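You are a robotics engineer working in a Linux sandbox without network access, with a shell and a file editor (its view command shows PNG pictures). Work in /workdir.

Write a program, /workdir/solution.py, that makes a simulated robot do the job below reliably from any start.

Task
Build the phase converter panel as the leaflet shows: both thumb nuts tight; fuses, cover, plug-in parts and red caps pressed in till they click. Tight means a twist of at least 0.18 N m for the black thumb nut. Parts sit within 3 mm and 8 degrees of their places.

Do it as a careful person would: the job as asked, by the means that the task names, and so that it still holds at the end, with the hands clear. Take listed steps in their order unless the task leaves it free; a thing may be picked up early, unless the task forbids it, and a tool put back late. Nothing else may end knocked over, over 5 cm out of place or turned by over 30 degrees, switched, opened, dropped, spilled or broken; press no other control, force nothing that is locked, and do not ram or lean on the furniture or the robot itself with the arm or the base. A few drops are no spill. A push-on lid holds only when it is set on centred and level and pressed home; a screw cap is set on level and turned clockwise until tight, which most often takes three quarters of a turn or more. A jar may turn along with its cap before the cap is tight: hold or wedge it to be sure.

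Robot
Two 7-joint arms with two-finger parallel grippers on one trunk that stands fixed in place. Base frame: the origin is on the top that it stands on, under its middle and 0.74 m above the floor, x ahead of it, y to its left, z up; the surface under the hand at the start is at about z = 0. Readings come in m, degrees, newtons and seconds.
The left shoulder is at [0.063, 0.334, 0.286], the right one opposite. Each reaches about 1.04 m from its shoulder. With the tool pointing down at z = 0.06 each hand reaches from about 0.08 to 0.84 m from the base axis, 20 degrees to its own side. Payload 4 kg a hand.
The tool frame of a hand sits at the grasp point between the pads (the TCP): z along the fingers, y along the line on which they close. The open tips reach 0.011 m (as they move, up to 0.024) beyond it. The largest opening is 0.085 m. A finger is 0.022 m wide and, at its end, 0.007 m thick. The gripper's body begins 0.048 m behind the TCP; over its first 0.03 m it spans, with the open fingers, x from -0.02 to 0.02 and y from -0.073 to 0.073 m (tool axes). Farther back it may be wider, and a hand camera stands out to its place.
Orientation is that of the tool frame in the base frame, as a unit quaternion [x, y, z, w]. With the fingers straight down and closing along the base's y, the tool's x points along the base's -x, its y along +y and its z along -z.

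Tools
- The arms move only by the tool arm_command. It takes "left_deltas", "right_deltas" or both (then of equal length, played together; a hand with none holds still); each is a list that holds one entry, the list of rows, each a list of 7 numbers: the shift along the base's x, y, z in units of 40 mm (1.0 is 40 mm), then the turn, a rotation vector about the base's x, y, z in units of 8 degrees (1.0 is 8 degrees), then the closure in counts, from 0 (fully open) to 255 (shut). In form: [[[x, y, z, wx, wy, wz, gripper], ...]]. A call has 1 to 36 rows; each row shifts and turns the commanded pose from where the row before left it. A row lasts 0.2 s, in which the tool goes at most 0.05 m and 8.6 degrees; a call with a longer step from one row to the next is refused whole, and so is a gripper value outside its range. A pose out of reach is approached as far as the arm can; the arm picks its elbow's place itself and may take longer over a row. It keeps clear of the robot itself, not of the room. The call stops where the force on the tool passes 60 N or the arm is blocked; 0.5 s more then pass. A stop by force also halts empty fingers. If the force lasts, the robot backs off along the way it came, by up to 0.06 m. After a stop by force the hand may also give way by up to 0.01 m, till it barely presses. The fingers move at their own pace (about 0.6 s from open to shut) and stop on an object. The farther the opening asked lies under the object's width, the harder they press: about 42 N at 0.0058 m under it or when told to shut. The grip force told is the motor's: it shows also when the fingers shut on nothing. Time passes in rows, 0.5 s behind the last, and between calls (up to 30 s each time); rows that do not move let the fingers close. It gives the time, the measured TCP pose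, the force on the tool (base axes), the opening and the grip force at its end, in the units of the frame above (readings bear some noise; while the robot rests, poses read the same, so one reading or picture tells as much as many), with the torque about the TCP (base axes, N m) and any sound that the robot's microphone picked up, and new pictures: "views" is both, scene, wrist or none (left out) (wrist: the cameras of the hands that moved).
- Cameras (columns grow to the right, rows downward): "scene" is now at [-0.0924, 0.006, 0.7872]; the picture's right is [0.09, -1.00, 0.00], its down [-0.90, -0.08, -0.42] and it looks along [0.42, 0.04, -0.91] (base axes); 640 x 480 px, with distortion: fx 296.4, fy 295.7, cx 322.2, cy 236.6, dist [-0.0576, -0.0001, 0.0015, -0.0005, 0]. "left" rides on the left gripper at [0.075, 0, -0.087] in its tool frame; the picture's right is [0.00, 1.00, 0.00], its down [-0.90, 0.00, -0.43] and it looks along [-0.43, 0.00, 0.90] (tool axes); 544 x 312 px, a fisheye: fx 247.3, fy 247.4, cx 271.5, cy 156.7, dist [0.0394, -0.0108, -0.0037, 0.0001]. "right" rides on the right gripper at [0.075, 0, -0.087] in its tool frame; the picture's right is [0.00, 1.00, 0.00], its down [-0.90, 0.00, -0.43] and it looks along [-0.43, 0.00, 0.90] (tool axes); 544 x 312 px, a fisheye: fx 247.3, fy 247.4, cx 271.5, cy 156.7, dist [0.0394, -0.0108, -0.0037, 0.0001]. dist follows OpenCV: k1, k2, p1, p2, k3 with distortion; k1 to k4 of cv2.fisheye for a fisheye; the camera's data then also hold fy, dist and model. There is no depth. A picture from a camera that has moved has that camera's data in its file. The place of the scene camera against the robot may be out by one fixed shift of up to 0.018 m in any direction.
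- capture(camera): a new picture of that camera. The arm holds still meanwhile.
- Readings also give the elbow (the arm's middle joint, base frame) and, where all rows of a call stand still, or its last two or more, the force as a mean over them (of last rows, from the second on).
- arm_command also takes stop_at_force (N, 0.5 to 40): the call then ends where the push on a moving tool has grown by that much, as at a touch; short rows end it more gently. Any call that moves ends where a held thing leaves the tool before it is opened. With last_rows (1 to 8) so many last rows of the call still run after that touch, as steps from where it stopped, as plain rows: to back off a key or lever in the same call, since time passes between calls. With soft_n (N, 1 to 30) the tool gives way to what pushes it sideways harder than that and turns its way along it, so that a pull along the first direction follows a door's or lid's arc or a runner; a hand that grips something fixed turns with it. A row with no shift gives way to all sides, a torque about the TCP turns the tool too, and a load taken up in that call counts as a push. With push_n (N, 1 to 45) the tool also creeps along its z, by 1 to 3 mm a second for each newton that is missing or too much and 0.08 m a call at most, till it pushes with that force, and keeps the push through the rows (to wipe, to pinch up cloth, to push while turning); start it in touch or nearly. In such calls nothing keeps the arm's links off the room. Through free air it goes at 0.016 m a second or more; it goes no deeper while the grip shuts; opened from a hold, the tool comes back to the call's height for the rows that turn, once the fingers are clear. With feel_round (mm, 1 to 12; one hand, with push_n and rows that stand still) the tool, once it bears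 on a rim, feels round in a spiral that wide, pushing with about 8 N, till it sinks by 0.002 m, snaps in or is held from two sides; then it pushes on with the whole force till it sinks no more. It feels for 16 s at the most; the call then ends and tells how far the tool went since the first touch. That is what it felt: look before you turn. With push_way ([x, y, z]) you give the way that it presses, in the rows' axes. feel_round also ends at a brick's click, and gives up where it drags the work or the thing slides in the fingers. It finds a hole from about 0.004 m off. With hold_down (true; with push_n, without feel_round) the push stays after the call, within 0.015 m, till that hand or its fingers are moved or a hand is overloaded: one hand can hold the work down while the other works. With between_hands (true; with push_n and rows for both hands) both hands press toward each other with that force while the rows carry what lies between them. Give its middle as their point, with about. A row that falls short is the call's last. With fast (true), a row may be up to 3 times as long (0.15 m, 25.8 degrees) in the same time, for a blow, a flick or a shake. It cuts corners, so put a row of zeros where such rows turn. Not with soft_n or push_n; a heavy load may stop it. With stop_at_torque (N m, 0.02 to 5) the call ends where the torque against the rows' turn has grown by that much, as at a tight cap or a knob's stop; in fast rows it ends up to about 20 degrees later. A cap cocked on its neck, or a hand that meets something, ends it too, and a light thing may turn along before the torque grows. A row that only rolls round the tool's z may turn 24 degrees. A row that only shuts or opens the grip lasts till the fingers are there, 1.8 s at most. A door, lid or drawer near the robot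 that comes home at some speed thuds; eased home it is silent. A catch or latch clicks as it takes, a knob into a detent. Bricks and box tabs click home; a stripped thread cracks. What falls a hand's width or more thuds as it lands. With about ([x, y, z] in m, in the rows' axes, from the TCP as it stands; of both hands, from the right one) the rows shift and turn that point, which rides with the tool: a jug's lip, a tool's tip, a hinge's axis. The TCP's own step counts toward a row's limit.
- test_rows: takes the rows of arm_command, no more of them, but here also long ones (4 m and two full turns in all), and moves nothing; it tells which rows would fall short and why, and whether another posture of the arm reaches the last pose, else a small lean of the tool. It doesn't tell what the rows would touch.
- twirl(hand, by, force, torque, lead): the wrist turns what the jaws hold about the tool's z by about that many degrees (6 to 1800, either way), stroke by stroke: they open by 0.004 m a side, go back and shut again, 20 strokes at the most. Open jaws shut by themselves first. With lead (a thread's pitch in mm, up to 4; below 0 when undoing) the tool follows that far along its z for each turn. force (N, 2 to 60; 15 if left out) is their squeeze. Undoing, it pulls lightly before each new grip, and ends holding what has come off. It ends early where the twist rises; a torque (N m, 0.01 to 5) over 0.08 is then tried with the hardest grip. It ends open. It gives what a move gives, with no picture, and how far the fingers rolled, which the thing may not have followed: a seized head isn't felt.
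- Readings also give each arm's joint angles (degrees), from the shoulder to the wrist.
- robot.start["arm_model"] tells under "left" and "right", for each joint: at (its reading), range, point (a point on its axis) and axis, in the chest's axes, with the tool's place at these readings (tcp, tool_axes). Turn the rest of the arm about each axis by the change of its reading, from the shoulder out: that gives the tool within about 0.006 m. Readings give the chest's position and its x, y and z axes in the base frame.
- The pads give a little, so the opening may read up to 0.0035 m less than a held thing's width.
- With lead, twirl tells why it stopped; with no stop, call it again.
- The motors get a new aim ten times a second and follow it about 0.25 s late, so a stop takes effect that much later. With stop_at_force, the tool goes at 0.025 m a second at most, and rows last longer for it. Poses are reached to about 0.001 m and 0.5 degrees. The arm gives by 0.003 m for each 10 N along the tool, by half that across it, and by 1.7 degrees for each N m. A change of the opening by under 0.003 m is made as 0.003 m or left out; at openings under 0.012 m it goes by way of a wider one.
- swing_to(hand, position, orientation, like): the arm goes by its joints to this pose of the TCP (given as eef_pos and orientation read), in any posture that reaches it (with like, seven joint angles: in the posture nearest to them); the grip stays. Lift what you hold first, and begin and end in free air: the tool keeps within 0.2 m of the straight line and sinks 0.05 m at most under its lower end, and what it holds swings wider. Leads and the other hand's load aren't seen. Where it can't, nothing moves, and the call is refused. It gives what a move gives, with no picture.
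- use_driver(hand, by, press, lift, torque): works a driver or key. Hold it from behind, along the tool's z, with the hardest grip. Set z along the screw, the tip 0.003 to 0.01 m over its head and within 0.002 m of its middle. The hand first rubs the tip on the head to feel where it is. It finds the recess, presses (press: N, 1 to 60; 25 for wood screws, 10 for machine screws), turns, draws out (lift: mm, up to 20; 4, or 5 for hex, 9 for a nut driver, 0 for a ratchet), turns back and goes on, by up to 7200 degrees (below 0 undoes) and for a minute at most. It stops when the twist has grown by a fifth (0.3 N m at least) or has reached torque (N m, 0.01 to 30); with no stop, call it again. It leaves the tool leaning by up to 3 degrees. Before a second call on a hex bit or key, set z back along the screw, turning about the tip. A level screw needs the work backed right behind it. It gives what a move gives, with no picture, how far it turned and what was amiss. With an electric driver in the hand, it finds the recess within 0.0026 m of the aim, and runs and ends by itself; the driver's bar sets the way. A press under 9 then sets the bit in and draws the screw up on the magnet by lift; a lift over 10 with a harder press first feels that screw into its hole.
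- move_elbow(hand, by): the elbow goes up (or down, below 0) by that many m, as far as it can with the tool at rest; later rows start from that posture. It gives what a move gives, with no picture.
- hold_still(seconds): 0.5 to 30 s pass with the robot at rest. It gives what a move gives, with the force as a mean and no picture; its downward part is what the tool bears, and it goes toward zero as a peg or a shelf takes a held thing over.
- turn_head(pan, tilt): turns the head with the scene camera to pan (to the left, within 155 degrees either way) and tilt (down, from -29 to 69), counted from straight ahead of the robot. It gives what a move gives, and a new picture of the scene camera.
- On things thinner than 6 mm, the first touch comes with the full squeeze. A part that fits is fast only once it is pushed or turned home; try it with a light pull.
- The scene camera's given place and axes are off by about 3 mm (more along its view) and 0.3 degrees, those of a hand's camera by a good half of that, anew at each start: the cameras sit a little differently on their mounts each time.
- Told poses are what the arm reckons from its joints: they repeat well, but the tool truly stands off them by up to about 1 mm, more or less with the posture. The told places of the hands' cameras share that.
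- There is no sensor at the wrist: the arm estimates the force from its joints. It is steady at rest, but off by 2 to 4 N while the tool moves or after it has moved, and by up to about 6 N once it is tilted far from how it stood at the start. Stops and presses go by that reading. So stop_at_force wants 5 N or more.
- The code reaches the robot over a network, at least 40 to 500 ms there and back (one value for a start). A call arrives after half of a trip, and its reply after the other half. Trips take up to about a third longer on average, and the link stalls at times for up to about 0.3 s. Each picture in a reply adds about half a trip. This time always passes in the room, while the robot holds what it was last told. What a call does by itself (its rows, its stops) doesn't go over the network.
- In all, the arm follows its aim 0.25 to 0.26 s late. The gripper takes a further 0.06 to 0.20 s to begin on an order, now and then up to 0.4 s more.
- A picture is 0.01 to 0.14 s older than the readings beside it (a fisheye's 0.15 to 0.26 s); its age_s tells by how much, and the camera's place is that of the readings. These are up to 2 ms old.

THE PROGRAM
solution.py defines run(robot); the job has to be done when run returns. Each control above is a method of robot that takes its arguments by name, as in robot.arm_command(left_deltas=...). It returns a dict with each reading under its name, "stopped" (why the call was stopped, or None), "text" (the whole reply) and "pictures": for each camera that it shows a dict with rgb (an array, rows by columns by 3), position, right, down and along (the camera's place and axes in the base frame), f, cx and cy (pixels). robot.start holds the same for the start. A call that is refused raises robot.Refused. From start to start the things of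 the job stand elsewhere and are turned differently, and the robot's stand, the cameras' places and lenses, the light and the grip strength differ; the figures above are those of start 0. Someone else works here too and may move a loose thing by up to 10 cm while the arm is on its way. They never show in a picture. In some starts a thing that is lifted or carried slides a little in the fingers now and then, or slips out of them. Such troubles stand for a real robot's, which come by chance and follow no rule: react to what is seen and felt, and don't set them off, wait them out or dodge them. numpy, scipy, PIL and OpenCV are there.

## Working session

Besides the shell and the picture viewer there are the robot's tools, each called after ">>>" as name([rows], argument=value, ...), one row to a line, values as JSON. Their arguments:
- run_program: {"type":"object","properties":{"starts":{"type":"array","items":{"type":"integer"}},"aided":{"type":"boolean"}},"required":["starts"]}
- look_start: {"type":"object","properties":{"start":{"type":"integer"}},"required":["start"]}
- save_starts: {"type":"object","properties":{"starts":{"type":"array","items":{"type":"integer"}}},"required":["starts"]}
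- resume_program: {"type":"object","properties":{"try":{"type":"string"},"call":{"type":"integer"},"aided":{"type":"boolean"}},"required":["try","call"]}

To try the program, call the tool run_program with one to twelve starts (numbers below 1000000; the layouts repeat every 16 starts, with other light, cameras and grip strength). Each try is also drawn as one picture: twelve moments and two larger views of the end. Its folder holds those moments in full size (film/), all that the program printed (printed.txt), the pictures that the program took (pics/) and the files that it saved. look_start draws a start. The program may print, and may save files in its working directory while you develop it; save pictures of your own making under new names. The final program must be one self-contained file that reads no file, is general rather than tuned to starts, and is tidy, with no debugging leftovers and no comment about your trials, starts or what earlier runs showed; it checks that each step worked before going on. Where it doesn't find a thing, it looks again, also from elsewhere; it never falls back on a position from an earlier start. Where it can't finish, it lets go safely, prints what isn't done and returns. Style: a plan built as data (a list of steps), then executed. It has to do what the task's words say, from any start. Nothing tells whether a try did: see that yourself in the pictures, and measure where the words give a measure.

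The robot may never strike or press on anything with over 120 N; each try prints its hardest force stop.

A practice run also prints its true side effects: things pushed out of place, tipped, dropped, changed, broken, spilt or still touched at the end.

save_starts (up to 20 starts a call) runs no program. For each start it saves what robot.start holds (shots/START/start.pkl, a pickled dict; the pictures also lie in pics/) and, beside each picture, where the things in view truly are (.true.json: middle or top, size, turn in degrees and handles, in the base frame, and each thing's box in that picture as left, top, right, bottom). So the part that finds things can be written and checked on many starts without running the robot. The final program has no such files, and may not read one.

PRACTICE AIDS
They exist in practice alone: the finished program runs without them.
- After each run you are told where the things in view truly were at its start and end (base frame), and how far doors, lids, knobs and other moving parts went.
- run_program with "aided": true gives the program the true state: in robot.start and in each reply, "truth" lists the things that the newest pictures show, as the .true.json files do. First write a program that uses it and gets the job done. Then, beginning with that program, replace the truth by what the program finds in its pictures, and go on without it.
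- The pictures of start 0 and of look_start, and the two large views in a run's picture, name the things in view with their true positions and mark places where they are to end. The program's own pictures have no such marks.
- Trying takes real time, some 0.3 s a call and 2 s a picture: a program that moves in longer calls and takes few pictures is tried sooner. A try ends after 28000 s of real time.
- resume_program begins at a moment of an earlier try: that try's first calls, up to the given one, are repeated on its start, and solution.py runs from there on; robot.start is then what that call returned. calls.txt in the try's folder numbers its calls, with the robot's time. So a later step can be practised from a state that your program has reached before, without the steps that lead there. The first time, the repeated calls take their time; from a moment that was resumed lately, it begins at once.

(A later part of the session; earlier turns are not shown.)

```bash
cd /workdir; for s in 224 225 234 235; do echo "=== $s"; grep -n "##\|==" runs/032_start$s/log.txt | cut -c1-150; done
```

```text
=== 224
20:[23|103] == screw the first thumb nut tight 73s
48:[65|210] ## Trying again: no hand can get at the thumb nut.
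52:[67|213] ## Trying again: no hand can get at the thumb nut.
56:[69|216] ## Trying again: no hand can get at the thumb nut.
60:[71|219] ## Trying again: no hand can get at the thumb nut.
89:[118|334] ## Trying again: the fingers did not close on the thumb nut as they should.
134:[194|524] ## Trying again: no hand can get at the thumb nut.
139:[197|531] ## Trying again: no hand can get at the thumb nut.
143:[199|534] ## Trying again: no hand can get at the thumb nut.
147:[201|536] ## Trying again: no hand can get at the thumb nut.
252:[339|946] ## ASKEW thumb nut 0.79/137 [552,542,13] tilt 2 []
256:[341|955] ## Trying again: no hand can get at the thumb nut.
260:[343|958] ## Trying again: no hand can get at the thumb nut.
264:[345|961] ## Trying again: no hand can get at the thumb nut.
265:[345|961] ## Stopped, because no hand can get at the thumb nut. Not done: screw the first thumb nut tight; screw the second thumb nut tight.
=== 225
21:[23|86] == screw the first thumb nut tight 64s
43:[58|190] ## Trying again: the thumb nut slipped out of the fingers.
49:[68|224] ## ASKEW thumb nut 0.50/155 [510,709,7] tilt 31 []
76:[110|316] ## Trying again: no hand can get at the thumb nut.
80:[112|319] ## Trying again: no hand can get at the thumb nut.
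84:[114|321] ## Trying again: no hand can get at the thumb nut.
88:[116|324] ## Trying again: no hand can get at the thumb nut.
305:[381|979] ## ASKEW thumb nut 0.79/149 [334,498,13] tilt 3 []
309:[383|988] ## Trying again: no hand can get at the thumb nut.
313:[385|991] ## Trying again: no hand can get at the thumb nut.
317:[387|994] ## Trying again: no hand can get at the thumb nut.
321:[389|997] ## Trying again: no hand can get at the thumb nut.
337:[408|1047] ## ASKEW thumb nut 0.81/138 [334,497,14] tilt 24 []
341:[410|1056] ## Trying again: no hand can get at the thumb nut.
345:[412|1059] ## Trying again: no hand can get at the thumb nut.
349:[414|1062] ## Trying again: no hand can get at the thumb nut.
350:[414|1062] ## Stopped, because no hand can get at the thumb nut. Not done: screw the first thumb nut tight; screw the second thumb nut tight.
=== 234
20:[24|97] == screw the first thumb nut tight 70s
40:[45|150] ## Trying again: no hand can get at the thumb nut.
48:[53|175] ## COAX blue relay ('left', np.float64(0.069), 'd[-11.8,-2.3,-0] r[-0,-0,-0]')
297:[462|1093] ## Trying again: the thumb nut slipped out of the fingers.
313:[483|1143] ## Trying again: the thumb nut slipped out of the fingers.
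334:[509|1206] ## FLIPPED
361:[536|1274] ## ON STUD at 6.7
364:[539|1325] ## Done: screw the first thumb nut tight.
365:[539|1325] == screw the second thumb nut tight 1170s
376:[556|1363] ## Trying again: the thumb nut slipped out of the fingers.
384:[563|1389] ## FLIPPED
412:[595|1446] ## Trying again: the thumb nut slides down its stud, so it is upside down.
443:[641|1545] ## Trying again: the thumb nut slipped out of the fingers.
564:[801|1881] ## ON STUD at 6.8
567:[804|1934] ## Done: screw the second thumb nut tight.
=== 235
20:[24|108] == screw the first thumb nut tight 75s
39:[53|202] ## Trying again: the fingers did not close on the thumb nut as they should.
240:[373|974] ## Trying again: no hand can get at the thumb nut.
244:[375|977] ## Trying again: no hand can get at the thumb nut.
248:[377|981] ## Trying again: no hand can get at the thumb nut.
252:[379|984] ## Trying again: no hand can get at the thumb nut.
357:[548|1402] ## Stopped, because no way was found with the thumb nut. Not done: screw the first thumb nut tight; screw the second thumb nut tight.
```

```bash
cd /workdir; grep -v "path\|see \|TOUCH" runs/032_start234/log.txt | sed -n '/FLIPPED/,$p' | cut -c1-170 | head -210
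```

```text
[509|1206] ## FLIPPED
[509|1206]  plan thumb nut ('left', 42, '0.8', 'thumb nut [380,-320,13] up[0, 0, 1] z-60') 1.4s
[509|1206]  travel left [408,-305,127] lean 42 q [-56,48,-20,88,84,29,87] cost 0.8
[515|1223]   BEND 0.048
[515|1223]   NUTFACE [0,-0,-1] -> [-0,0,1] 
[515|1223]   measure True thumb nut [466,-358,8] up[0, 0, 1] z132 moved [-1.2,2.1,-0.1] best 0.81/55 of 2 doubts 0 []
[515|1223]  plan thumb nut ('right', 0, '0.8', 'seat') 0.2s
[515|1223]  travel left [116,645,380] lean 0 q [80,1,-0,92,0,87,-90] cost 0.0
[518|1238]  travel right [466,-358,127] lean 0 q [17,29,-30,109,20,46,145] cost 0.8
[522|1246]   BEND 0.028
[522|1246]   NUTFACE [-0,0,1] -> [-0,0,1] 
[522|1246]   measure True thumb nut [466,-357,8] up[0, 0, 1] z128 moved [-0.1,1.2,0] best 0.71/68 of 1 doubts 0 []
[522|1246]  plan thumb nut ('right', 0, '0.8', 'seat') 0.2s
[526|1254]   down False d[-0.1,0.1,-0.1] r[0.1,0.1,0.1] F -1.0
[528|1257]   took 25.6 25.2
[528|1257]  travel right [311,154,176] lean 0 q [63,38,0,77,0,65,-28] cost 0.0
[532|1269]   in hand 0.26 0.53/42 d[-0.8,0.4,-0.3] r[0,0.1,-0]
[532|1269]   chassis 0.83/473 d[0.6,-0.2,0] r[0,-0,0.1]
[535|1272]   down False d[0.1,-0.1,-0.2] r[0.3,0.1,-0.2] F 0.3
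[536|1274]   touch True d[0.1,-0.3,10.7] r[0.4,0,-0.2] [61,40,2,80,-1,59,-26]
[536|1274]   entered True d[0.1,-0.3,6.7] r[0.4,0,-0.2] [61,40,2,80,-1,59,-26]
[536|1274] ## ON STUD at 6.7
[537|1323]   twirl False d[0.1,0.1,-1.8] r[0.6,-0.6,179.6] 720.0 [78,43,-28,80,22,62,136] z 135.3 w 37.6
[539|1325]   seated True 0.72/82 d[-0.3,1.2,3.9] r[0,-0,-0] chassis 0.81/609 d[-0.8,0.3,-0] r[-0,-0,0]
[539|1325] ## Done: screw the first thumb nut tight.
[539|1325] == screw the second thumb nut tight 1170s
[539|1325]  travel right [438,-384,128] lean 42 q [-21,49,0,80,16,90,18] cost 0.1
[545|1342]   BEND 0.030
[545|1342]   NUTFACE [-0,0,1] -> [-0,0,1] lie
[545|1342]   measure True thumb nut [379,-326,8] up[0, 0, 1] z129 moved [-1.3,1,-0.1] best 0.86/59 of 5 doubts 0 []
[549|1351]   down False d[-0.2,0.1,0.1] r[0,0.1,-0.2] F 1.0
[551|1354]   took 24.9 25.2
[551|1354]  travel right [382,-312,128] lean 42 q [-15,42,0,97,20,79,19] cost 0.0
[553|1356]   in hand 0.18 0.62/51 d[-0.3,0.2,-0.3] r[0.2,0.1,-0.2]
[556|1363]    ! arm_command stopped in row 5 (right hand): the held thing left the tool; the commanded pose is now the measured one None 
[556|1363] ## Trying again: the thumb nut slipped out of the fingers.
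[557|1365]  search [334,-264,35]
[557|1365]  travel right [325,-248,190] lean 22 q [41,8,0,128,-28,52,120] cost 7.8
[560|1373]  travel right [401,-359,128] lean 42 q [-39,44,21,97,12,74,-145] cost 0.8
[563|1389]   BEND 0.205
[563|1389]   NUTFACE [0,-0,1] -> [0,-0,-1] lie
[563|1389]   measure True thumb nut [361,-290,8] up[0, 0, -1] z-71 moved [0.1,-0.7,-0] best 0.80/64 of 10 doubts 0 []
[563|1389] ## FLIPPED
[563|1389]  plan thumb nut ('right', 42, '0.8', 'thumb nut [380,-320,13] up[1, 0, 0] z-60') 1.4s
[567|1399]   down False d[0.3,-0.4,0] r[-0.1,0,-0.1] F 0.8
[569|1402]   took 26.0 25.2
[569|1402]  travel right [421,-390,127] lean 42 q [-39,47,20,90,10,79,-146] cost 0.8
[571|1404]   in hand 0.89 0.95/58 d[-0.6,0.8,-1.6] r[0.1,0,-0]
[574|1411]   down True d[-0.2,0.4,4.4] r[-0.1,0.1,-0.2] F 1.3
[577|1415]  plan thumb nut ('right', 42, '0.8', 'thumb nut [380,-320,13] up[1, 0, 0] z-60') 1.4s
[577|1415]  travel right [421,-390,127] lean 42 q [-39,47,20,90,10,79,-146] cost 0.8
[580|1419]   BEND 0.233
[580|1419]   NUTFACE [0,-0,1] -> [0,0,-1] 
[580|1419]   measure True thumb nut [379,-320,8] up[0, 0, 1] z-70 moved [0,0,0] best 0.76/64 of 10 doubts 0 []
[580|1419]  plan thumb nut ('right', 0, '1.0', 'seat') 0.3s
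[580|1419]  travel right [379,-320,127] lean 0 q [33,22,-39,125,21,40,-139] cost 1.0
[583|1426]   BEND 0.225
[583|1426]   NUTFACE [0,-0,1] -> [-0,0,-1] 
[583|1426]   measure True thumb nut [379,-318,8] up[0, 0, 1] z-55 moved [-0.5,1.7,-0] best 0.83/67 of 2 doubts 0 []
[583|1426]  plan thumb nut ('right', 0, '1.0', 'seat') 0.2s
[587|1433]   down False d[-0.4,-0.1,-0.1] r[0,0.3,0.1] F 0.3
[589|1436]   took 26.0 25.2
[589|1436]  travel right [311,-54,176] lean 0 q [48,18,0,111,-0,50,-72] cost 0.0
[591|1440]   in hand 0.03 0.73/61 d[-0.7,0.7,1.1] r[0.1,0.2,-0]
[591|1440]   chassis 0.78/813 d[0.4,-0,0] r[0,0,-0]
[594|1444]   down False d[-0.5,-0.4,0.2] r[0.2,0.2,-0.1] F -0.6
[595|1446]   touch False d[-0.2,-0,-0.6] r[0.2,0.2,-0.1] [48,23,-1,116,1,41,-73]
[595|1446]   entered True d[-0.2,-0,-4.6] r[0.2,0.2,-0.1] [48,23,-1,116,1,41,-73]
[595|1446] ## Trying again: the thumb nut slides down its stud, so it is upside down.
[596|1447]  travel right [326,-256,128] lean 0 q [54,18,-47,132,22,38,80] cost 1.5
[598|1456]   in hand 0.78 0.83/50 d[-0.7,0.1,-0.6] r[-0,-0.1,-0]
[601|1463]   down True d[-0.3,-0.2,3.6] r[0.2,-0,0.2] F 0.2
[604|1466]  plan thumb nut ('right', 48, '0.0', 'thumb nut [380,-320,13] up[0, 0, 1] z120') 2.2s
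[604|1466]  travel right [374,-340,126] lean 48 q [-26,44,0,100,25,80,19] cost 0.0
[608|1476]   NUTFACE [0,0,-1] -> [0,0,-1] 
[608|1476]   measure True thumb nut [326,-257,8] up[0, 0, -1] z25 moved [0,-0,0] best 0.89/61 of 10 doubts 0 []
[608|1476]  plan thumb nut ('right', 48, '0.0', 'thumb nut [380,-320,13] up[1, 0, 0] z120') 0.8s
[612|1486]   down False d[-0.5,-0.1,-0.1] r[0,-0,-0] F 0.3
[614|1488]   took 26.0 25.2
[614|1488]  travel right [429,-405,126] lean 48 q [-29,51,0,82,22,90,22] cost 1.8
[617|1492]   in hand 0.09 0.69/64 d[-0.8,0.1,0.1] r[0.2,-0,-0.2]
[620|1500]   down True d[-0,0,4.4] r[0.2,-0.4,-0.1] F 0.6
[623|1504]  plan thumb nut ('right', 48, '0.8', 'thumb nut [380,-320,13] up[0, 0, 1] z120') 2.6s
[623|1504]  travel right [380,-222,126] lean 48 q [60,45,-21,102,-21,70,144] cost 0.8
[628|1518]   BEND 0.251
[628|1518]   NUTFACE [-0,0,-1] -> [-0,-0,-1] 
[628|1518]   measure True thumb nut [381,-320,8] up[0, 0, -1] z-134 moved [0.5,0.5,0] best 0.82/62 of 3 doubts 0 []
[628|1518]  plan thumb nut ('right', 48, '0.8', 'thumb nut [380,-320,13] up[0, 0, 1] z120') 0.9s
[632|1528]   down False d[0.2,0.4,-0.4] r[0.2,0,-0.3] F 0.1
[634|1530]   took 26.0 25.2
[634|1530]  travel right [423,-394,128] lean 42 q [-28,46,0,89,21,83,23] cost 0.0
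[638|1542]   in hand 0.01 0.87/57 d[0.1,0.5,-0.2] r[-0,0.1,-0]
[641|1545]    ! arm_command stopped in row 1 (right hand): the held thing left the tool; the commanded pose is now the measured one thud 
[641|1545] ## Trying again: the thumb nut slipped out of the fingers.
[642|1546]  search [415,-380,110]
[642|1546]  travel right [399,-371,190] lean 22 q [4,3,0,133,-27,27,56] cost 7.5
[645|1552]  plan thumb nut ('right', 0, '0.0', 'seat') 0.2s
[645|1552]  travel right [429,-520,127] lean 0 q [-27,27,0,108,-0,45,3] cost 0.0
[647|1557]   BEND 0.262
[647|1557]   NUTFACE [0,0,1] -> [-0,-0,-1] 
[647|1557]   measure True thumb nut [429,-521,8] up[0, 0, -1] z-94 moved [-0.4,0.3,-0] best 0.80/68 of 10 doubts 0 []
[647|1557]  plan thumb nut ('right', 48, '0.4', 'thumb nut [380,-320,13] up[1, 0, 0] z120') 1.3s
[647|1557]  travel right [455,-427,126] lean 48 q [15,44,0,101,-42,71,148] cost 0.4
[651|1569]   BEND 0.258
[651|1569]   NUTFACE [0,0,-1] -> [0,-0,-1] 
[651|1569]   measure True thumb nut [429,-520,8] up[0, 0, -1] z-9 moved [0.3,0.2,-0] best 0.82/62 of 3 doubts 0 []
[651|1569]  plan thumb nut ('right', 48, '0.4', 'thumb nut [380,-320,13] up[1, 0, 0] z120') 0.8s
[655|1579]   down False d[-0.3,0.3,0.3] r[0,0.1,-0.1] F -1.0
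[657|1582]   took 24.9 25.2
[657|1582]  travel right [429,-405,127] lean 48 q [-40,53,19,82,12,87,-148] cost 2.6
[662|1603]   in hand 0.90 0.81/40 d[-0.5,0.5,-0.5] r[-0,0,-0.1]
[665|1611]   down True d[0.5,0.1,3.9] r[-0.1,-0.1,-0.1] F 1.5
[668|1615]  plan thumb nut ('right', 42, '0.8', 'thumb nut [380,-320,13] up[1, 0, 0] z-60') 1.5s
[668|1615]  travel right [421,-390,127] lean 42 q [-39,47,20,90,10,79,-146] cost 0.8
[671|1619]   BEND 0.213
[671|1619]   NUTFACE [0,-0,1] -> [0,0,-1] 
[671|1619]   measure True thumb nut [380,-319,8] up[0, 0, -1] z82 moved [-0.3,0.6,-0] best 0.80/64 of 10 doubts 0 []
[671|1619]  plan thumb nut ('right', 42, '0.8', 'thumb nut [380,-320,13] up[1, 0, 0] z-60') 1.7s
[675|1630]   down False d[0.1,0.3,-0.1] r[0.1,-0,-0] F 0.3
[677|1632]   took 24.9 25.2
[677|1632]  travel right [420,-390,127] lean 42 q [-39,47,20,90,10,79,-146] cost 0.8
[679|1634]   in hand 0.88 0.95/57 d[-0.3,0.7,-1] r[0.1,0.1,0]
[682|1642]   down True d[-0.5,0.3,4.5] r[0.2,0.1,0.1] F 0.4
[685|1646]  plan thumb nut ('right', 42, '0.8', 'thumb nut [380,-320,13] up[1, 0, 0] z-60') 1.0s
[685|1646]  travel right [421,-390,127] lean 42 q [-39,47,20,90,10,79,-146] cost 0.8
[688|1650]   BEND 0.216
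[688|1650]   NUTFACE [0,-0,1] -> [-0,0,-1] 
[688|1650]   measure True thumb nut [379,-319,8] up[0, 0, -1] z148 moved [-0.2,0.7,-0] best 0.76/64 of 10 doubts 0 []
[688|1650]  plan thumb nut ('right', 42, '0.8', 'thumb nut [380,-320,13] up[1, 0, 0] z-60') 1.4s
[692|1660]   down False d[0.1,-0.5,0.3] r[0.1,-0,0.1] F 0.1
[694|1662]   took 24.9 25.2
[694|1662]  travel right [421,-390,128] lean 42 q [-39,47,20,90,10,79,-146] cost 0.8
[696|1664]   in hand 0.83 0.96/55 d[-0.1,0.6,-1] r[0,0.1,0]
[699|1672]   down True d[0.2,0.6,4.7] r[0.2,0.1,0] F 1.0
[702|1675]  plan thumb nut ('right', 48, '0.0', 'thumb nut [380,-320,13] up[0, 0, 1] z120') 1.1s
[702|1675]  travel right [331,-235,126] lean 48 q [62,34,0,128,-47,59,-17] cost 0.0
[707|1688]   BEND 0.096
[707|1688]   NUTFACE [-0,-0,1] -> [0,-0,-1] 
[707|1688]   measure True thumb nut [380,-319,8] up[0, 0, -1] z-49 moved [1.7,-3,0.1] best 0.87/61 of 10 doubts 0 []
[707|1688]  plan thumb nut ('right', 48, '0.0', 'thumb nut [380,-320,13] up[0, 0, 1] z120') 0.8s
[711|1698]   down False d[-0.2,-0.3,-0.5] r[-0,-0.1,0.1] F -1.1
[713|1701]   took 24.9 25.2
[713|1701]  travel right [331,-236,126] lean 48 q [62,34,0,128,-48,59,-17] cost 0.0
[715|1703]   in hand 0.05 0.64/59 d[-0.6,0.2,-0.6] r[0,-0.1,-0]
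[718|1711]   down True d[-0.6,-0.5,4.2] r[-0.2,-0,-0] F -0.6
[721|1715]  plan thumb nut ('right', 48, '0.0', 'thumb nut [380,-320,13] up[0, 0, 1] z120') 0.8s
[721|1715]  travel right [331,-235,126] lean 48 q [62,34,0,128,-47,59,-17] cost 0.0
[724|1718]   NUTFACE [0,-0,-1] -> [0,-0,-1] 
[724|1718]   measure True thumb nut [379,-321,8] up[0, 0, -1] z-71 moved [0,-0,0] best 0.88/61 of 10 doubts 0 []
[724|1718]  plan thumb nut ('right', 48, '0.0', 'thumb nut [380,-320,13] up[0, 0, 1] z120') 0.8s
[728|1728]   down False d[-0.4,-0.2,0.3] r[-0.1,-0,0] F -1.3
[730|1731]   took 24.9 25.2
[730|1731]  travel right [429,-405,126] lean 48 q [-30,51,0,82,22,90,22] cost 1.8
[734|1739]   in hand 0.09 0.49/65 d[-1,0,0.2] r[0.1,0.3,-0.1]
[737|1747]   down True d[-0.1,0,4] r[0.2,-0.2,-0] F 0.7
[740|1751]  plan thumb nut ('right', 48, '0.8', 'thumb nut [380,-320,13] up[1, 0, 0] z120') 3.5s
[740|1751]  travel right [380,-222,126] lean 48 q [60,45,-21,102,-21,70,144] cost 0.8
[745|1766]   BEND 0.264
[745|1766]   NUTFACE [-0,0,-1] -> [-0,0,-1] 
[745|1766]   measure True thumb nut [381,-321,8] up[0, 0, -1] z176 moved [0.9,-0.8,0] best 0.81/62 of 3 doubts 0 []
[745|1766]  plan thumb nut ('right', 48, '0.8', 'thumb nut [380,-320,13] up[1, 0, 0] z120') 1.0s
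[749|1776]   down False d[-0.1,0.1,-0.1] r[-0.1,-0,0] F 0.2
[751|1778]   took 24.9 25.2
[751|1778]  travel right [423,-394,128] lean 42 q [-28,46,0,89,21,83,23] cost 0.0
[755|1790]   in hand 0.01 0.79/53 d[-0,0.7,0.1] r[-0,0.1,-0.1]
[758|1798]   down True d[-0.3,0.5,5.3] r[-0.2,-0.1,0.2] F 0.9
[761|1801]  plan thumb nut ('right', 42, '0.1', 'thumb nut [330,-255,8] up[0, 0, 1] z-113') 0.5s
[761|1801]  travel right [337,-245,128] lean 42 q [57,29,0,130,-48,54,-23] cost 0.1
[765|1809]   BEND 0.049
[765|1809]   NUTFACE [-0.55,0.83,-0] -> [-0.55,0.83,-0] 
[765|1809]   measure True thumb nut [383,-317,13] up[1, 0, 0] z124 moved [0,0,0] best 0.88/59 of 9 doubts 0 []
[765|1809]  plan thumb nut ('right', 42, '0.4', 'thumb nut [330,-255,8] up[0, 0, 1] z-108') 0.4s
[769|1818]   down False d[0.2,0,0] r[0.1,0.2,-0.2] F -1.3
[771|1821]   took 26.0 25.2
[771|1821]  travel right [379,-340,127] lean 48 q [-39,46,21,99,15,76,-148] cost 0.8
[775|1833]   in hand 0.05 0.82/58 d[-0.1,0.6,-0.7] r[0.1,-0.1,0.1]
[778|1841]   down True d[0.4,0.3,5.7] r[0.1,-0.1,0.1] F 0.7
[781|1844]  plan thumb nut ('right', 0, '1.5', 'seat') 0.4s
[781|1844]  travel right [330,-255,127] lean 0 q [53,18,-46,131,22,38,-129] cost 1.5
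[787|1855]   BEND 0.010
[787|1855]   NUTFACE [-0,0,1] -> [-0,0,1] 
[787|1855]   measure True thumb nut [330,-254,8] up[0, 0, 1] z105 moved [0.1,0.1,0] best 0.75/68 of 9 doubts 0 []
[787|1855]  plan thumb nut ('right', 0, '1.5', 'seat') 0.2s
[787|1855]  travel right [330,-254,127] lean 0 q [-22,18,46,131,-22,38,-78] cost 1.5
[789|1861]   BEND 0.012
[789|1861]   NUTFACE [-0,0,1] -> [-0,0,1] 
[789|1861]   measure True thumb nut [330,-255,8] up[0, 0, 1] z136 moved [0.2,-0.7,0] best 0.72/67 of 1 doubts 0 []
[789|1861]  plan thumb nut ('right', 0, '1.5', 'seat') 0.2s
[793|1868]   down False d[-0.5,0.1,-0.2] r[-0.1,0.1,0.1] F -1.2
[795|1871]   took 26.0 25.2
[795|1871]  travel right [312,-54,176] lean 0 q [48,18,0,111,0,50,-73] cost 0.0
[797|1876]   in hand 0.05 0.74/61 d[-0.6,0.7,-0.4] r[-0,0.1,-0]
[797|1876]   chassis 0.78/793 d[-0.2,0.1,0] r[-0,0,0]
[800|1879]   down False d[0.1,-0.1,-0.4] r[0,-0.1,-0.1] F -0.7
[801|1881]   touch True d[0,0.3,10.8] r[0.1,-0.2,-0.1] [48,22,-1,115,0,43,-73]
[801|1881]   entered True d[0,0.3,6.8] r[0.1,-0.2,-0.1] [48,22,-1,115,0,43,-73]
[801|1881] ## ON STUD at 6.8
[802|1932]   twirl False d[-0.1,-0.2,-2.1] r[0.4,-0.4,-179.7] 720.0 [76,25,-37,116,21,46,86] z 134.9 w 37.6
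[804|1934]   seated True 0.66/74 d[-1,0.7,3.2] r[0.1,-0,-0] chassis 0.76/562 d[-1.1,0.1,-0] r[0,-0,-0.1]
[804|1934] ## Done: screw the second thumb nut tight.
[804|1934]  travel right [116,-645,380] lean 0 q [-80,1,0,92,0,87,90] cost 0.0
```

```bash
cd /workdir; cat dev/rl.py; cat src/i_space.py; sed -n 1,150p src/d_models.py
```

```text
"""replay helpers: pictures of a run with their snapshots"""
from lib import *
KN={k.name:k for k in (FUSE,COVER,BLOCK,RELAY,CONTACTOR,RUN_CAPACITOR,START_CAPACITOR,STRAP,NUT,CAP)}
class Run:
    def __init__(s,n,st='*'):
        s.dir=sorted(glob.glob(f'/workdir/runs/{int(n):03d}_start{st}'))[0]; s.start=int(s.dir.split('start')[-1])
        s.snaps=pickle.load(open(s.dir+'/snaps.pkl','rb'))
        s.files=sorted([f for f in glob.glob(s.dir+'/pics/*.png') if not os.path.basename(f).startswith('000_')],key=lambda f:int(os.path.basename(f).split('_')[0]))
        assert len(s.files)==len(s.snaps),(len(s.files),len(s.snaps))
    def at(s,n): return min(range(len(s.snaps)),key=lambda i:abs(s.snaps[i]['n']-n))
    def pic(s,i,load=True):
        d=s.snaps[i]; p=Picture(cam.load(s.files[i]),balls=d['balls']); p.pose=d['pose']; p.told=d['told']; p.n=d['n']; p.side=d['side']
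        if d['tool'] is not None:
            p.tool=d['tool']; p.hands=[(hand_shadow(d['width']),p.tool)]
            if d['load'] and load: p.hands.append((KN[d['load'][0]].body,p.tool@d['load'][1]))
        return p
    def world(s,i):
        d=s.snaps[i]; w=World(PARTS); w.wall,w.leaflet,w.chassis=d['wall'],d['leaflet'],d['chassis']
        w.seated=[(KN[k],P) for k,P in d['seated']]; w.loose=[Thing(KN[l[0]],l[1],l[2],() if l[-1] is not False else [l[1]]) for l in d['loose']]
        w.ground=cv2.imdecode(d['ground'],0).astype(int); return w
def raw(p,k=1,flip=True):
    im=cv2.resize(p.rgb,None,fx=k,fy=k,interpolation=cv2.INTER_CUBIC).clip(0,255).astype(np.uint8)
    return np.ascontiguousarray(im[::-1,::-1]) if p.fisheye and flip else im
def label(im,t):
    cv2.putText(im,str(t),(4,14),0,0.5,(255,255,0),1,cv2.LINE_AA); return im
def crop(p,c,half=70,k=3):
    u,v=p.project(np.array(c,float)); M=np.array([[k,0,k*(half-u)],[0,k,k*(half-v)]],float)
    im=cv2.warpAffine(p.rgb,M,(int(2*half*k),)*2,flags=cv2.INTER_CUBIC).clip(0,255).astype(np.uint8)
    return np.ascontiguousarray(im[::-1,::-1]) if p.fisheye else im
class FakeRobot:
    Refused=Exception
def builder(R,i):
    d=R.snaps[i]; st={}
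    for s,q in d['postures'].items():
        T=arm_at(s,q)[0]; st.update({s+'_eef_pos':spot(T),s+'_orientation':Rotation.from_matrix(T[:3,:3]).as_quat(),s+'_joint angles':q*JOINT_SIGNS[s],s+'_width':.085,s+'_wrist_force':[0,0,0]})
    r=FakeRobot(); r.start=st; b=Builder(r,PARTS); b.world=R.world(i); b.choose_parks(); return b
# ---------------------------------------------------------------------------------------------
# Keeping clear
# ---------------------------------------------------------------------------------------------

TRAVEL_HEIGHT = 0.10  # hands and what they hold travel above this
FAR_ENOUGH = 0.04
RISES = 0.03, 0.07, 0.13, 0.22  # by which a hand may first go up to get past something
CORNERS = np.array(list(np.ndindex(2, 2, 2)))


def box_corners(boxes):
    return boxes[:, CORNERS, [0, 1, 2]].reshape(-1, 3)


def box_around(points):
    return np.array([[points.min(axis=0), points.max(axis=0)]])


def lean_of(tool):
    return np.degrees(np.arccos(np.clip(-tool[..., 2, 2], -1, 1)))


@dataclass
class Stance:
    """A place for a hand: the poses that lead there, and the arm's posture at the first of them."""
    side: str
    way: list
    posture: np.ndarray
    cost: float


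class Space:
    """What one arm has to keep clear of: the things on the bench, the wall and the rest of the robot."""

    def __init__(self, world, side, other_arm, without=None, lowest_clutter=0.0):
        clutter = world.clutter()
        clouds = [(carry(world.leaflet, LEAFLET_POINTS), 0.01), (clutter[clutter[:, 2] > lowest_clutter], 0)]
        clouds += [] if world.chassis is None else [(carry(world.chassis, CHASSIS_POINTS), 0)]
        clouds += [(carry(world.chassis @ seat, kind.points), 0) for kind, seat in world.seated]
        clouds += [(carry(thing.pose, thing.kind.points), min(thing.blur, 0.008))
                   for thing in world.loose if thing is not without]
        self.side, self.world = side, world
        self.points = np.concatenate([points for points, _ in clouds])
        self.pads = np.concatenate([np.full(len(points), pad) for points, pad in clouds])
        self.tree = cKDTree(self.points)
        self.strangers = np.concatenate([TRUNK_BALLS, other_arm])
        self.robot = np.concatenate([self.strangers, column_balls(side)])

    def _wall_gaps(self, points):
        return (spot(self.world.wall) - points) @ self.world.wall[:3, 0] - 0.015

    def _room_gaps(self, points):
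        """How far points are from the wall, and from whatever stands at the neighbours' places."""
        return np.minimum(self._wall_gaps(points), np.maximum(0.12 - self.world.aside(points), points[:, 2] - 0.3))

    def hand_gap(self, tool, boxes, above=-1.0):
        """How far boxes that ride with a tool stay from everything that is above some height."""
        corners, back = box_corners(boxes), inverse(tool)
        if carry(tool, corners)[:, 2].min() < 0.3 * MM:
            return -1.0
        local = carry(back, self.points)
        near = np.all((local > corners.min(axis=0) - FAR_ENOUGH) & (local < corners.max(axis=0) + FAR_ENOUGH), axis=1)
        near &= self.points[:, 2] > above
        return min(np.min(box_gaps(boxes, local[near]) - self.pads[near], initial=FAR_ENOUGH),
                   np.min(box_gaps(boxes, carry(back, self.robot[:, :3])) - self.robot[:, 3]) / 2 + MM,
                   self._room_gaps(carry(tool, corners)).min())

    def arm_gap(self, links):
        def apart(first, second):
            return np.min(length(first[:, None, :3] - second[:, :3]) - first[:, 3:] - second[:, 3])

        upper, lower = links[0], np.concatenate(links[1:])
        both = np.concatenate([upper[2:], lower])
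        nearest = min(self.tree.query(both[:, :3], distance_upper_bound=0.15)[0].min(),
                      self._wall_gaps(upper[:, :3]).min(), self._room_gaps(lower[:, :3]).min())
        return min(nearest - LINK - 0.02, apart(upper, self.strangers), apart(lower, self.robot))

    def in_sight(self, eye, point, margin):
        """Whether nothing stands between an eye and a point, up to a margin around the point."""
        line = np.linspace(point + margin * unit(eye - point), eye, 30)
        return (self.tree.query(line, distance_upper_bound=0.01)[0].min() > 0.006
                and np.min(length(line[:, None] - self.robot[:, :3]) - self.robot[:, 3]) > 0.005)

    def stance(self, way, boxes, above=-1.0, roomy=0.012, load=None):
        """The best posture for following some poses, or None if there is no room or no reach."""
        ends = [postures(self.side, tool) for tool in (way[0], way[-1])]
        (first, first_leeway), (last, last_leeway) = ends
        leeway = np.where(np.abs(first - last).max(axis=1) < 70, np.minimum(first_leeway, last_leeway), 0)
        if leeway.max() < 4:
            return None
        gap = min(self.hand_gap(tool, boxes, above) for tool in way)
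        if gap <= 0 or (load is not None and self.hand_gap(way[0], load) <= 0):
            return None
        costs = np.abs(SWIVELS) / 20 + 4 * np.clip(1 - leeway / 22, 0, 1) ** 2
        best, posture = np.inf, None
        for index in np.argsort(costs):
            if leeway[index] >= 4 and costs[index] < best:
                room = min(self.arm_gap(arm_at(self.side, angles[index])[1]) for angles, _ in ends)
                cost = costs[index] + 5 * max(0, 1 - room / FAR_ENOUGH) ** 2
                if room > 0.003 and cost < best:
                    best, posture = cost, first[index]
        return None if posture is None else Stance(self.side, way, posture, best + 7 * max(0, 1 - gap / roomy) ** 2)

    def _margin(self, posture, boxes):
        """The room around an arm in a posture; the height of its hand counts as room too."""
        tool, links = arm_at(self.side, posture)
        height = carry(tool, box_corners(boxes))[:, 2].min() - TRAVEL_HEIGHT + 0.03
        return np.array([self.hand_gap(tool, boxes), self.arm_gap(links), height])

    def path(self, start, end, boxes):
        """Postures by way of which an arm can swing from one to another, or None."""
        ends = np.array([self._margin(posture, boxes) for posture in (start, end)]) - 0.004
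        chance = np.random.default_rng()

        def clear(first, second):
            count = int(span(first, second) / 2.5) + 2
            for posture in np.linspace(first, second, count)[chance.permutation(count)]:
                away = np.abs(posture - [start, end]).max(axis=1, keepdims=True)
                if np.any(self._margin(posture, boxes) < np.minimum((ends + away * MM / 2).min(axis=0), 0.02)):
                    return False
            return True

        def shortened(way):
            if len(way) == 1:
                return []
            last = next((index for index in range(len(way) - 1, 1, -1) if clear(way[0], way[index])), 1)
            return [way[last], *shortened(way[last:])]

        if clear(start, end):
            return [end]
        trees = [[start]], [[end]]  # the clear ways that lead out from either end
        for attempt in range(700):
            own, others = trees[attempt % 2], trees[1 - attempt % 2]
            if attempt < 2 * len(RISES):
                stem, tip = own[0], raised(self.side, own[0][0], RISES[attempt // 2])
            else:
                aim = start + (end - start) * chance.uniform(0, 1, 7) + chance.normal(0, 10 + attempt / 12, 7)
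                aim = np.clip(aim, JOINT_LOW + 12, JOINT_HIGH - 5)
                stem = min(own, key=lambda way: span(way[-1], aim))
                tip = stem[-1] + (aim - stem[-1]) * min(1, 40 / span(stem[-1], aim))
            if clear(stem[-1], tip):
                own.append([*stem, tip])
                for other in sorted(others, key=lambda way: span(way[-1], tip))[:4]:
                    if clear(tip, other[-1]):
                        return shortened((own[-1] + other[::-1])[::-1 if attempt % 2 else 1])
        return None


def hops(side, start, end):
    """The postures at which to break a swing so that the tool goes nearly straight between them."""
    line = np.array([spot(arm_at(side, posture)[0]) for posture in np.linspace(start, end, 9)])
    bow = length(line - np.linspace(line[0], line[-1], 9)).max()
    sag = min(line[0, 2], line[-1, 2]) - line[:, 2].min()
    if bow < 0.11 and sag < 0.025 and np.abs(end - start).max() < 160:
        return [end] if np.abs(end - start).max() > 0.3 else []
    return hops(side, start, (start + end) / 2) + hops(side, (start + end) / 2, end)


# ---------------------------------------------------------------------------------------------
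# The hand
# ---------------------------------------------------------------------------------------------

CAMERA_MOUNT = shift(0.075, 0, -0.0875) @ turn(y=-25.47) @ turn(z=90)
FULL_OPENING = 0.085
SPARE = 0.010  # by how much the fingers open beyond a part's width


def tip_reach(width):
    """How far the fingers' tips lie beyond the TCP at an opening."""
    return np.sqrt(0.0575 ** 2 - (width / 2 - 0.0055) ** 2) - 0.033


def hand_shadow(width):
    """The fingers as they hide things from the hand's own camera, drawn a little large."""
    half, tip = width / 2 / MM, tip_reach(width) / MM
    body = [Prism(Rect(42, 90), -110, -46, "unknown")]
    for side in (-1, 1):
        body += [Prism(Rect(25, 10, 0, side * (half + 3.8)), tip - 42, tip + 1.5, "unknown"),
                 Prism(Rect(19, 8, 0, side * (half + 11)), tip - 42, tip - 3, "unknown"),
                 Prism(Rect(34, 36, 0, side * (half + 16)), tip - 62, tip - 37, "unknown"),
                 Prism(Rect(42, 70, 0, side * 42), -110, tip - 54, "unknown")]
    return body


def hand_boxes(narrow, wide):
    """The room that the hand needs between two openings, as (low, high) corners in the tool's frame.

    The first four boxes are the fingers.
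    """
    inner, outer = narrow / 2 / MM, wide / 2 / MM
    tip, root = tip_reach(narrow) / MM, tip_reach(narrow) / MM - 42
    fingers = [[(-11, inner, root), (11, outer + 8, tip)], [(-9, inner, root), (9, outer + 14, tip - 6)]]
    mirrored = [[(a, -e, c), (d, -b, f)] for (a, b, c), (d, e, f) in fingers]
    return MM * np.array(fingers + mirrored + [
        [(-19, -outer - 33, -60), (19, outer + 33, root)],
        [(-23, -75, -82), (23, 75, -45)],
        [(-57, -42, -128), (42, 42, -75)],
        [(40, -19, -120), (101, 19, -74)],
        [(-52, -52, -200), (87, 52, -118)]])


def box_gaps(boxes, points):
    """Each point's distance from the nearest of some boxes (below 0: inside)."""
    beyond = np.maximum(boxes[:, None, 0] - points, points - boxes[:, None, 1])
    return (length(np.maximum(beyond, 0)) + np.minimum(beyond.max(axis=2), 0)).min(axis=0)


# ---------------------------------------------------------------------------------------------
# The parts.  Each stands on z = 0 of its own frame as it does on the chassis; a fuse lies along z.
# ---------------------------------------------------------------------------------------------

X, Y, Z = np.eye(3)
HOLD_ANGLES = np.add.outer(np.arange(0, 360, 90), [0, 15, 30, 42, 48, 60, 75]).ravel()
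MOST_LEAN = 48.5


@dataclass
class Grip:
    """A block of a part that the fingers may close on (mm), along any of some axes."""
    size: tuple
    centre: tuple
    across: tuple
    seats: bool = False  # whether the part can be set in its place when held here from above
    rank: float = 0.0  # higher for grips that are less firm


@dataclass(eq=False)
class Hold:
    """The tool's pose in a part's frame, and the part's width between the fingers."""
    pose: np.ndarray
    width: float
    seats: bool
    rank: float


@dataclass(eq=False)
class Kind:
    name: str
    body: list
    tint: str  # the colour by which it is found
    ups: tuple  # its axes that may point up when it rests; the first does so on the chassis
    turns: list  # the turns that leave it as it is
    grips: list
    floors: tuple = (0.0,)  # the heights at which it may lie
    good_fit: float = 0.55  # the score that its model reaches in a clear picture
    strokes: tuple = ()  # the rolls that the hand should have room for at the part's seat

    def __post_init__(self):
        self.points = skin(self.body, 4 * MM)
        self.corners = np.array([self.points.min(axis=0), self.points.max(axis=0)])
        self.middle = self.corners.mean(axis=0)
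        self.radius = length(self.points - self.middle).max()
        self.round, self.keyed = len(self.turns) > 2, len(self.turns) == 1
        self.mark = [prism for prism in self.body if prism.colour in (self.tint, "orange")]
        self.mark_points = np.concatenate([prism.hull for prism in self.mark])
        self.mark_size = np.prod(np.sort(np.ptp(self.mark_points, axis=0))[1:])

    def resting(self, up, x, y, yaw=0.0, floor=0.0):
        """The pose with an axis upward, the middle over a point and the foot on a floor."""
        axis = np.cross(up, Z) if abs(up[2]) < 0.5 else X
        tip = turn(*axis * angle_between(up, Z))
        height = floor + ((self.middle - self.points) @ up).max()
        return shift(x, y, height) @ turn(z=yaw) @ tip @ shift(*-self.middle)

    def up_at(self, pose):
        return max(self.ups, key=lambda up: pose[2, :3] @ up)

    def rests_as_usual(self, pose):
        upright = self.up_at(pose) is self.ups[0] and abs(self.foot_at(pose) - self.floors[0]) < 5 * MM
        return upright and not self.keyed

    def look_alikes(self, pose):
        """The poses in which the part fills about the same block as in the given one."""
        size, centred = np.ptp(self.corners, axis=0), pose @ shift(*self.middle)
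        floor = self.foot_at(pose)
        found = []
        for quarter in np.round(Rotation.create_group("O").as_matrix()):
            if np.abs(np.abs(quarter) @ size - size).max() < 7 * MM:
                other = centred.copy()
                other[:3, :3] = centred[:3, :3] @ quarter
                other = other @ shift(*-self.middle)
                found.append(shift(z=floor - self.foot_at(other)) @ other)
        return found

    def foot_at(self, pose):
        return (self.points @ pose[2, :3]).min() + pose[2, 3]

    def settled(self, pose):
        """The pose without the error in its height, if it is close to a floor."""
        error = min((self.foot_at(pose) - floor for floor in self.floors), key=abs)
        return shift(z=-error) @ pose if abs(error) < 3 * MM else pose

    @cached_property
    def holds(self):
        found = [self._hold(grip, across, angle) for grip in self.grips
                 for across in grip.across for angle in HOLD_ANGLES]
        found = [hold for hold in found if hold]
        return found + [replace(hold, pose=hold.pose @ turn(z=180)) for hold in found]

    def _hold(self, grip, across, angle):
        """The deepest hold from one direction that leaves the tips clear of the bench."""
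        way = carry(turn(*across * angle), np.roll(across, 1))
        half, width = np.array(grip.size) / 2 * MM, np.dot(grip.size, across) * MM
        pose = np.eye(4)
        pose[:3, :3] = np.column_stack([np.cross(across, way), across, way])
        leans = [(up, angle_between(-up, way)) for up in self.ups]
        leans = [(up, lean) for up, lean in leans if lean < MOST_LEAN and abs(up @ across) < 0.5]
        for depth in (12, 8, 4, 0, -4) if leans else ():
```

```bash
cd /workdir; cat src/l_scout.py
```

```text
# ---------------------------------------------------------------------------------------------
# Getting about and finding the parts.  One arm works at a time; the other waits out to its side.
# ---------------------------------------------------------------------------------------------

HEAD_VIEWS = (0, 62), (35, 55), (-35, 55)  # pan and tilt
PARKS = (80, 0.32), (60, 0.32), (40, 0.32), (20, 0.26), (0, 0.2), (-20, 0.2), (-40, 0.2)  # from the shoulder


def close_to(first, second, distance, angle):
    return length(spot(first) - spot(second)) < distance and length(turn_between(first, second)) < angle


class Scout:
    def __init__(self, robot, parts):
        self.rig, self.world = Rig(robot), World(parts)
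        self.hands = self.rig.hands
        self.parks = {}
        self.head_error = np.eye(4)
        self.blocked = []  # (side, tool) that turned out not to work
        self.poised = None  # (side, thing) while a hand is where it has just measured a thing

    def space(self, side, without=None, lowest_clutter=0.0):
        """What an arm has to keep clear of once the other is parked."""
        other = self.parks[OTHER[side]]
        return Space(self.world, side, whole_arm(other.side, other.posture), without, lowest_clutter)

    def is_parked(self, side):
        return close_to(self.hands[side].pose, self.parks[side].way[0], 0.02, 10)

    def is_blocked(self, side, tool):
        return any(side == other and close_to(tool, pose, 0.015, 12) for other, pose in self.blocked)

    def travel(self, stance):
        """Swings an arm to the first pose of a stance."""
        hand, other = self.hands[stance.side], self.hands[OTHER[stance.side]]
        self.poised = None
        try:
            space = Space(self.world, hand.side, whole_arm(other.side, other.posture))
            path = space.path(hand.posture, stance.posture, hand.boxes())
            if path is None:
                raise Setback(f"the {hand.side} arm has no free way")
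            stops = [stop for leg in zip([hand.posture, *path], path) for stop in hops(hand.side, *leg)]
            for stop in stops[:-1]:
                hand.swing(arm_at(hand.side, stop)[0], stop)
            hand.swing(stance.way[0], stance.posture)
            hand.check_arrival(stance.way[0])
        except Slip:
            raise
        except Setback:
            self.blocked.append((stance.side, stance.way[-1]))
            raise

    def park(self, side):
        if not self.is_parked(side):
            self.travel(self.parks[side])

    def go_to(self, stance):
        self.park(OTHER[stance.side])
        self.travel(stance)

    def choose_parks(self):
        """Finds each arm a place out to its side, or as far that way as the wall allows."""
        for side, sign in SIDES.items():
            space = Space(self.world, side, column_balls(OTHER[side]))
            tools = [shift(*shoulder(side)[:2], 0.38) @ turn(z=sign * azimuth) @ shift(radius) @ hand_down(-90 * sign)
                     for azimuth, radius in PARKS]
            stances = [space.stance([tool], hand_boxes(0, FULL_OPENING), roomy=FAR_ENOUGH) for tool in tools]
            if not any(stances):
                raise Setback(f"there is no place for the {side} arm to wait")
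            self.parks[side] = min(filter(None, stances), key=lambda stance: round(stance.cost))

    def best_view(self, point, facing=UP, sides=SIDES, distance=0.24, margin=0.06):
        """A stance from which a hand's camera sees a point, if possible from the way that it faces."""
        choices = []
        for tool in viewpoints(point, distance):
            toward = spot(tool @ CAMERA_MOUNT) - point
            cost = angle_between(toward, facing) / 12 + lean_of(tool) / 25 + 20 * length(toward)
            choices += [(cost + 2 * self.is_parked(side), side, tool) for side in sides]
        spaces, best = {side: self.space(side) for side in sides}, None
        for cost, side, tool in sorted(choices, key=lambda choice: choice[0]):
            if best and cost >= best.cost:
                break
            if spaces[side].in_sight(spot(tool @ CAMERA_MOUNT), point, margin) and not self.is_blocked(side, tool):
                stance = spaces[side].stance([tool], hand_boxes(0, FULL_OPENING), roomy=0.03)
                if stance:
                    stance.cost += cost + np.abs(stance.posture - self.hands[side].posture).max() / 150
                    best = stance if not best or stance.cost < best.cost else best
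        return best

    def view(self, point, *how, **more):
        """Sends an empty hand to look at a point, and gives that hand."""
        stance = self.best_view(point, *how, **more)
        if stance is None:
            raise Setback("no hand can get a view of the place")
        self.go_to(stance)
        self.hands[stance.side].open_to(FULL_OPENING)
        return self.hands[stance.side]

    def look_from_head(self, pan, tilt):
        picture = self.rig.look_from_head(pan, tilt)
        picture.pose = self.head_error @ picture.told
        return picture

    def overlook(self):
        """Finds the chassis from the head; gives the picture and the pose as that shows it."""
        for pan, tilt in HEAD_VIEWS:
            picture = self.look_from_head(pan, tilt)
            fit = self.world.fit_chassis(picture, (8, 8, 10, 0, 0, 3))
            if fit:
                self.world.chassis = levelled(fit.pose)
                return picture, fit.pose
        raise Setback("the chassis is not to be seen")

    def start(self):
        for view in 2 * HEAD_VIEWS:
            try:
                return self.get_ready(view)
            except Setback as setback:
                print(f"Trying again: {setback}.")
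        raise Unfinished("the chassis could not be measured")

    def get_ready(self, view):
        """Finds the bench's layout, and how the cameras truly sit."""
        self.world.see_room(self.look_from_head(*view))
        self.choose_parks()
        for side in sorted(SIDES, key=lambda side: -SIDES[side] * self.hands[side].pose[1, 3]):
            self.park(side)
        overview, seen = self.overlook()
        self.world.see_room(overview)
        pictures = self.calibrate()
        error = spot(self.world.chassis) - spot(seen)
        if length(error) < 0.035:
            self.head_error = shift(*error) @ self.head_error
        overview = overview.from_place(self.head_error @ overview.told)
        self.world.see_room(overview)
        for picture in overview, *pictures:
            self.world.see(picture)

    def look_from_around(self, place, sides):
        """Has a place looked at from three sides; yields each hand and its picture."""
        for heading in (20, 140, 260):
            with suppress(Setback):
                facing = carry(turn(z=heading), [0.45, 0, 1])
                hand = self.view(place * [1, 1, 0] + 0.04 * Z, facing, sides, 0.28, 0.09)
                yield hand, hand.look()

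    def calibrate(self):
        """Finds how each hand's camera sits from its pictures of the chassis, and gives these."""
        sightings, pictures = [], []
        for side in sorted(SIDES, key=lambda side: SIDES[side] * self.world.chassis[1, 3]):
            for hand, picture in self.look_from_around(spot(self.world.chassis), [side]):
                fit = self.world.fit_chassis(picture, (6, 6, 4, 1, 1, 2))
                pictures.append((hand, picture))
                if fit:
                    self.world.chassis = levelled(fit.pose)
                    sightings.append((side, picture.told, inverse(picture.pose @ inverse(picture.told)) @ fit.pose))
        if len(sightings) < 2:
            raise Setback("the hands' cameras did not see the chassis")
        mounts, self.world.chassis, disagreement = fit_mounts(sightings, self.world.chassis)
        if disagreement > 2.5:
            raise Setback("the views of the chassis disagree")
        for side, mount in mounts.items():
            self.hands[side].mount = mount
        return [picture.from_place(picture.told @ hand.mount) for hand, picture in pictures]

    def look_around(self, place):
        self.world.searched |= length(CELLS[..., :2] - place[:2]) < 0.05
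        self.world.see(self.view(place * [1, 1, 0], distance=0.3).look())

    def search_closely(self, kind, place):
        """Searches around a place for a part that may lean on something or lie on the chassis."""
        pictures = []
        for _, picture in self.look_from_around(place, SIDES):
            self.world.see(picture)
            pictures.append(picture)
            if not self.world.is_missing(kind):
                return
        if len(pictures) > 1:
            self.world.see_askew(kind, place, pictures)

    def find(self, kind):
        """The parts of a kind that are known, the likeliest first.

        If there is none, the other parts of its colour are looked at again, and then the bench is searched.
        """
        world = self.world
        for sweep in range(3):
            for thing in [thing for thing in world.loose if thing.kind.tint == kind.tint]:
                if not world.all_of(kind):
                    thing.blur = 0.02
                    with suppress(Setback):
                        self.look_around(thing.middle)
            while not world.all_of(kind) and (place := world.next_search()) is not None:
                with suppress(Setback):
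                    self.look_around(place)
            for place in [*(place for other, place in world.mistakes if other is kind), spot(world.chassis)][-3:]:
                if not world.all_of(kind):
                    self.search_closely(kind, place)
            if not world.all_of(kind):
                for side in SIDES:
                    self.park(side)
                world.mistakes.clear()
                world.half_width = 0.62 + 0.05 * sweep
                world.see(self.look_from_head(*HEAD_VIEWS[sweep]))
                world.searched[:] = False
            if world.all_of(kind):
                return sorted(world.all_of(kind), key=lambda thing: (
                    not thing.sure, thing.misses, not thing.pictures, length(thing.middle - spot(world.chassis))))
        raise Unfinished(f"the {kind.name} is not to be found")

    def examine(self, hand, thing):
        """Measures a part from where a hand is."""
        picture = hand.look()
        self.world.see(picture)
        if thing not in self.world.loose:
            return
        if self.world.measure(thing, picture):
            self.poised, thing.misses = (hand.side, thing), 0
            return
        thing.misses, thing.blur = thing.misses + 1, 0.01
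        if thing.misses > 1 + thing.sure:
            self.world.dismiss(thing)

    def inspect(self, thing):
        """Looks at a part from a new side: where its label may be, if it has one."""
        faces = thing.open_doubts()
        facing = faces[0] + 0.8 * Z if faces else carry(turn(z=130 * thing.misses), [0.4, 0, 1])
        self.examine(self.view(thing.middle, facing, margin=thing.kind.radius + 0.012), thing)
        thing.tried += faces[:1]
```

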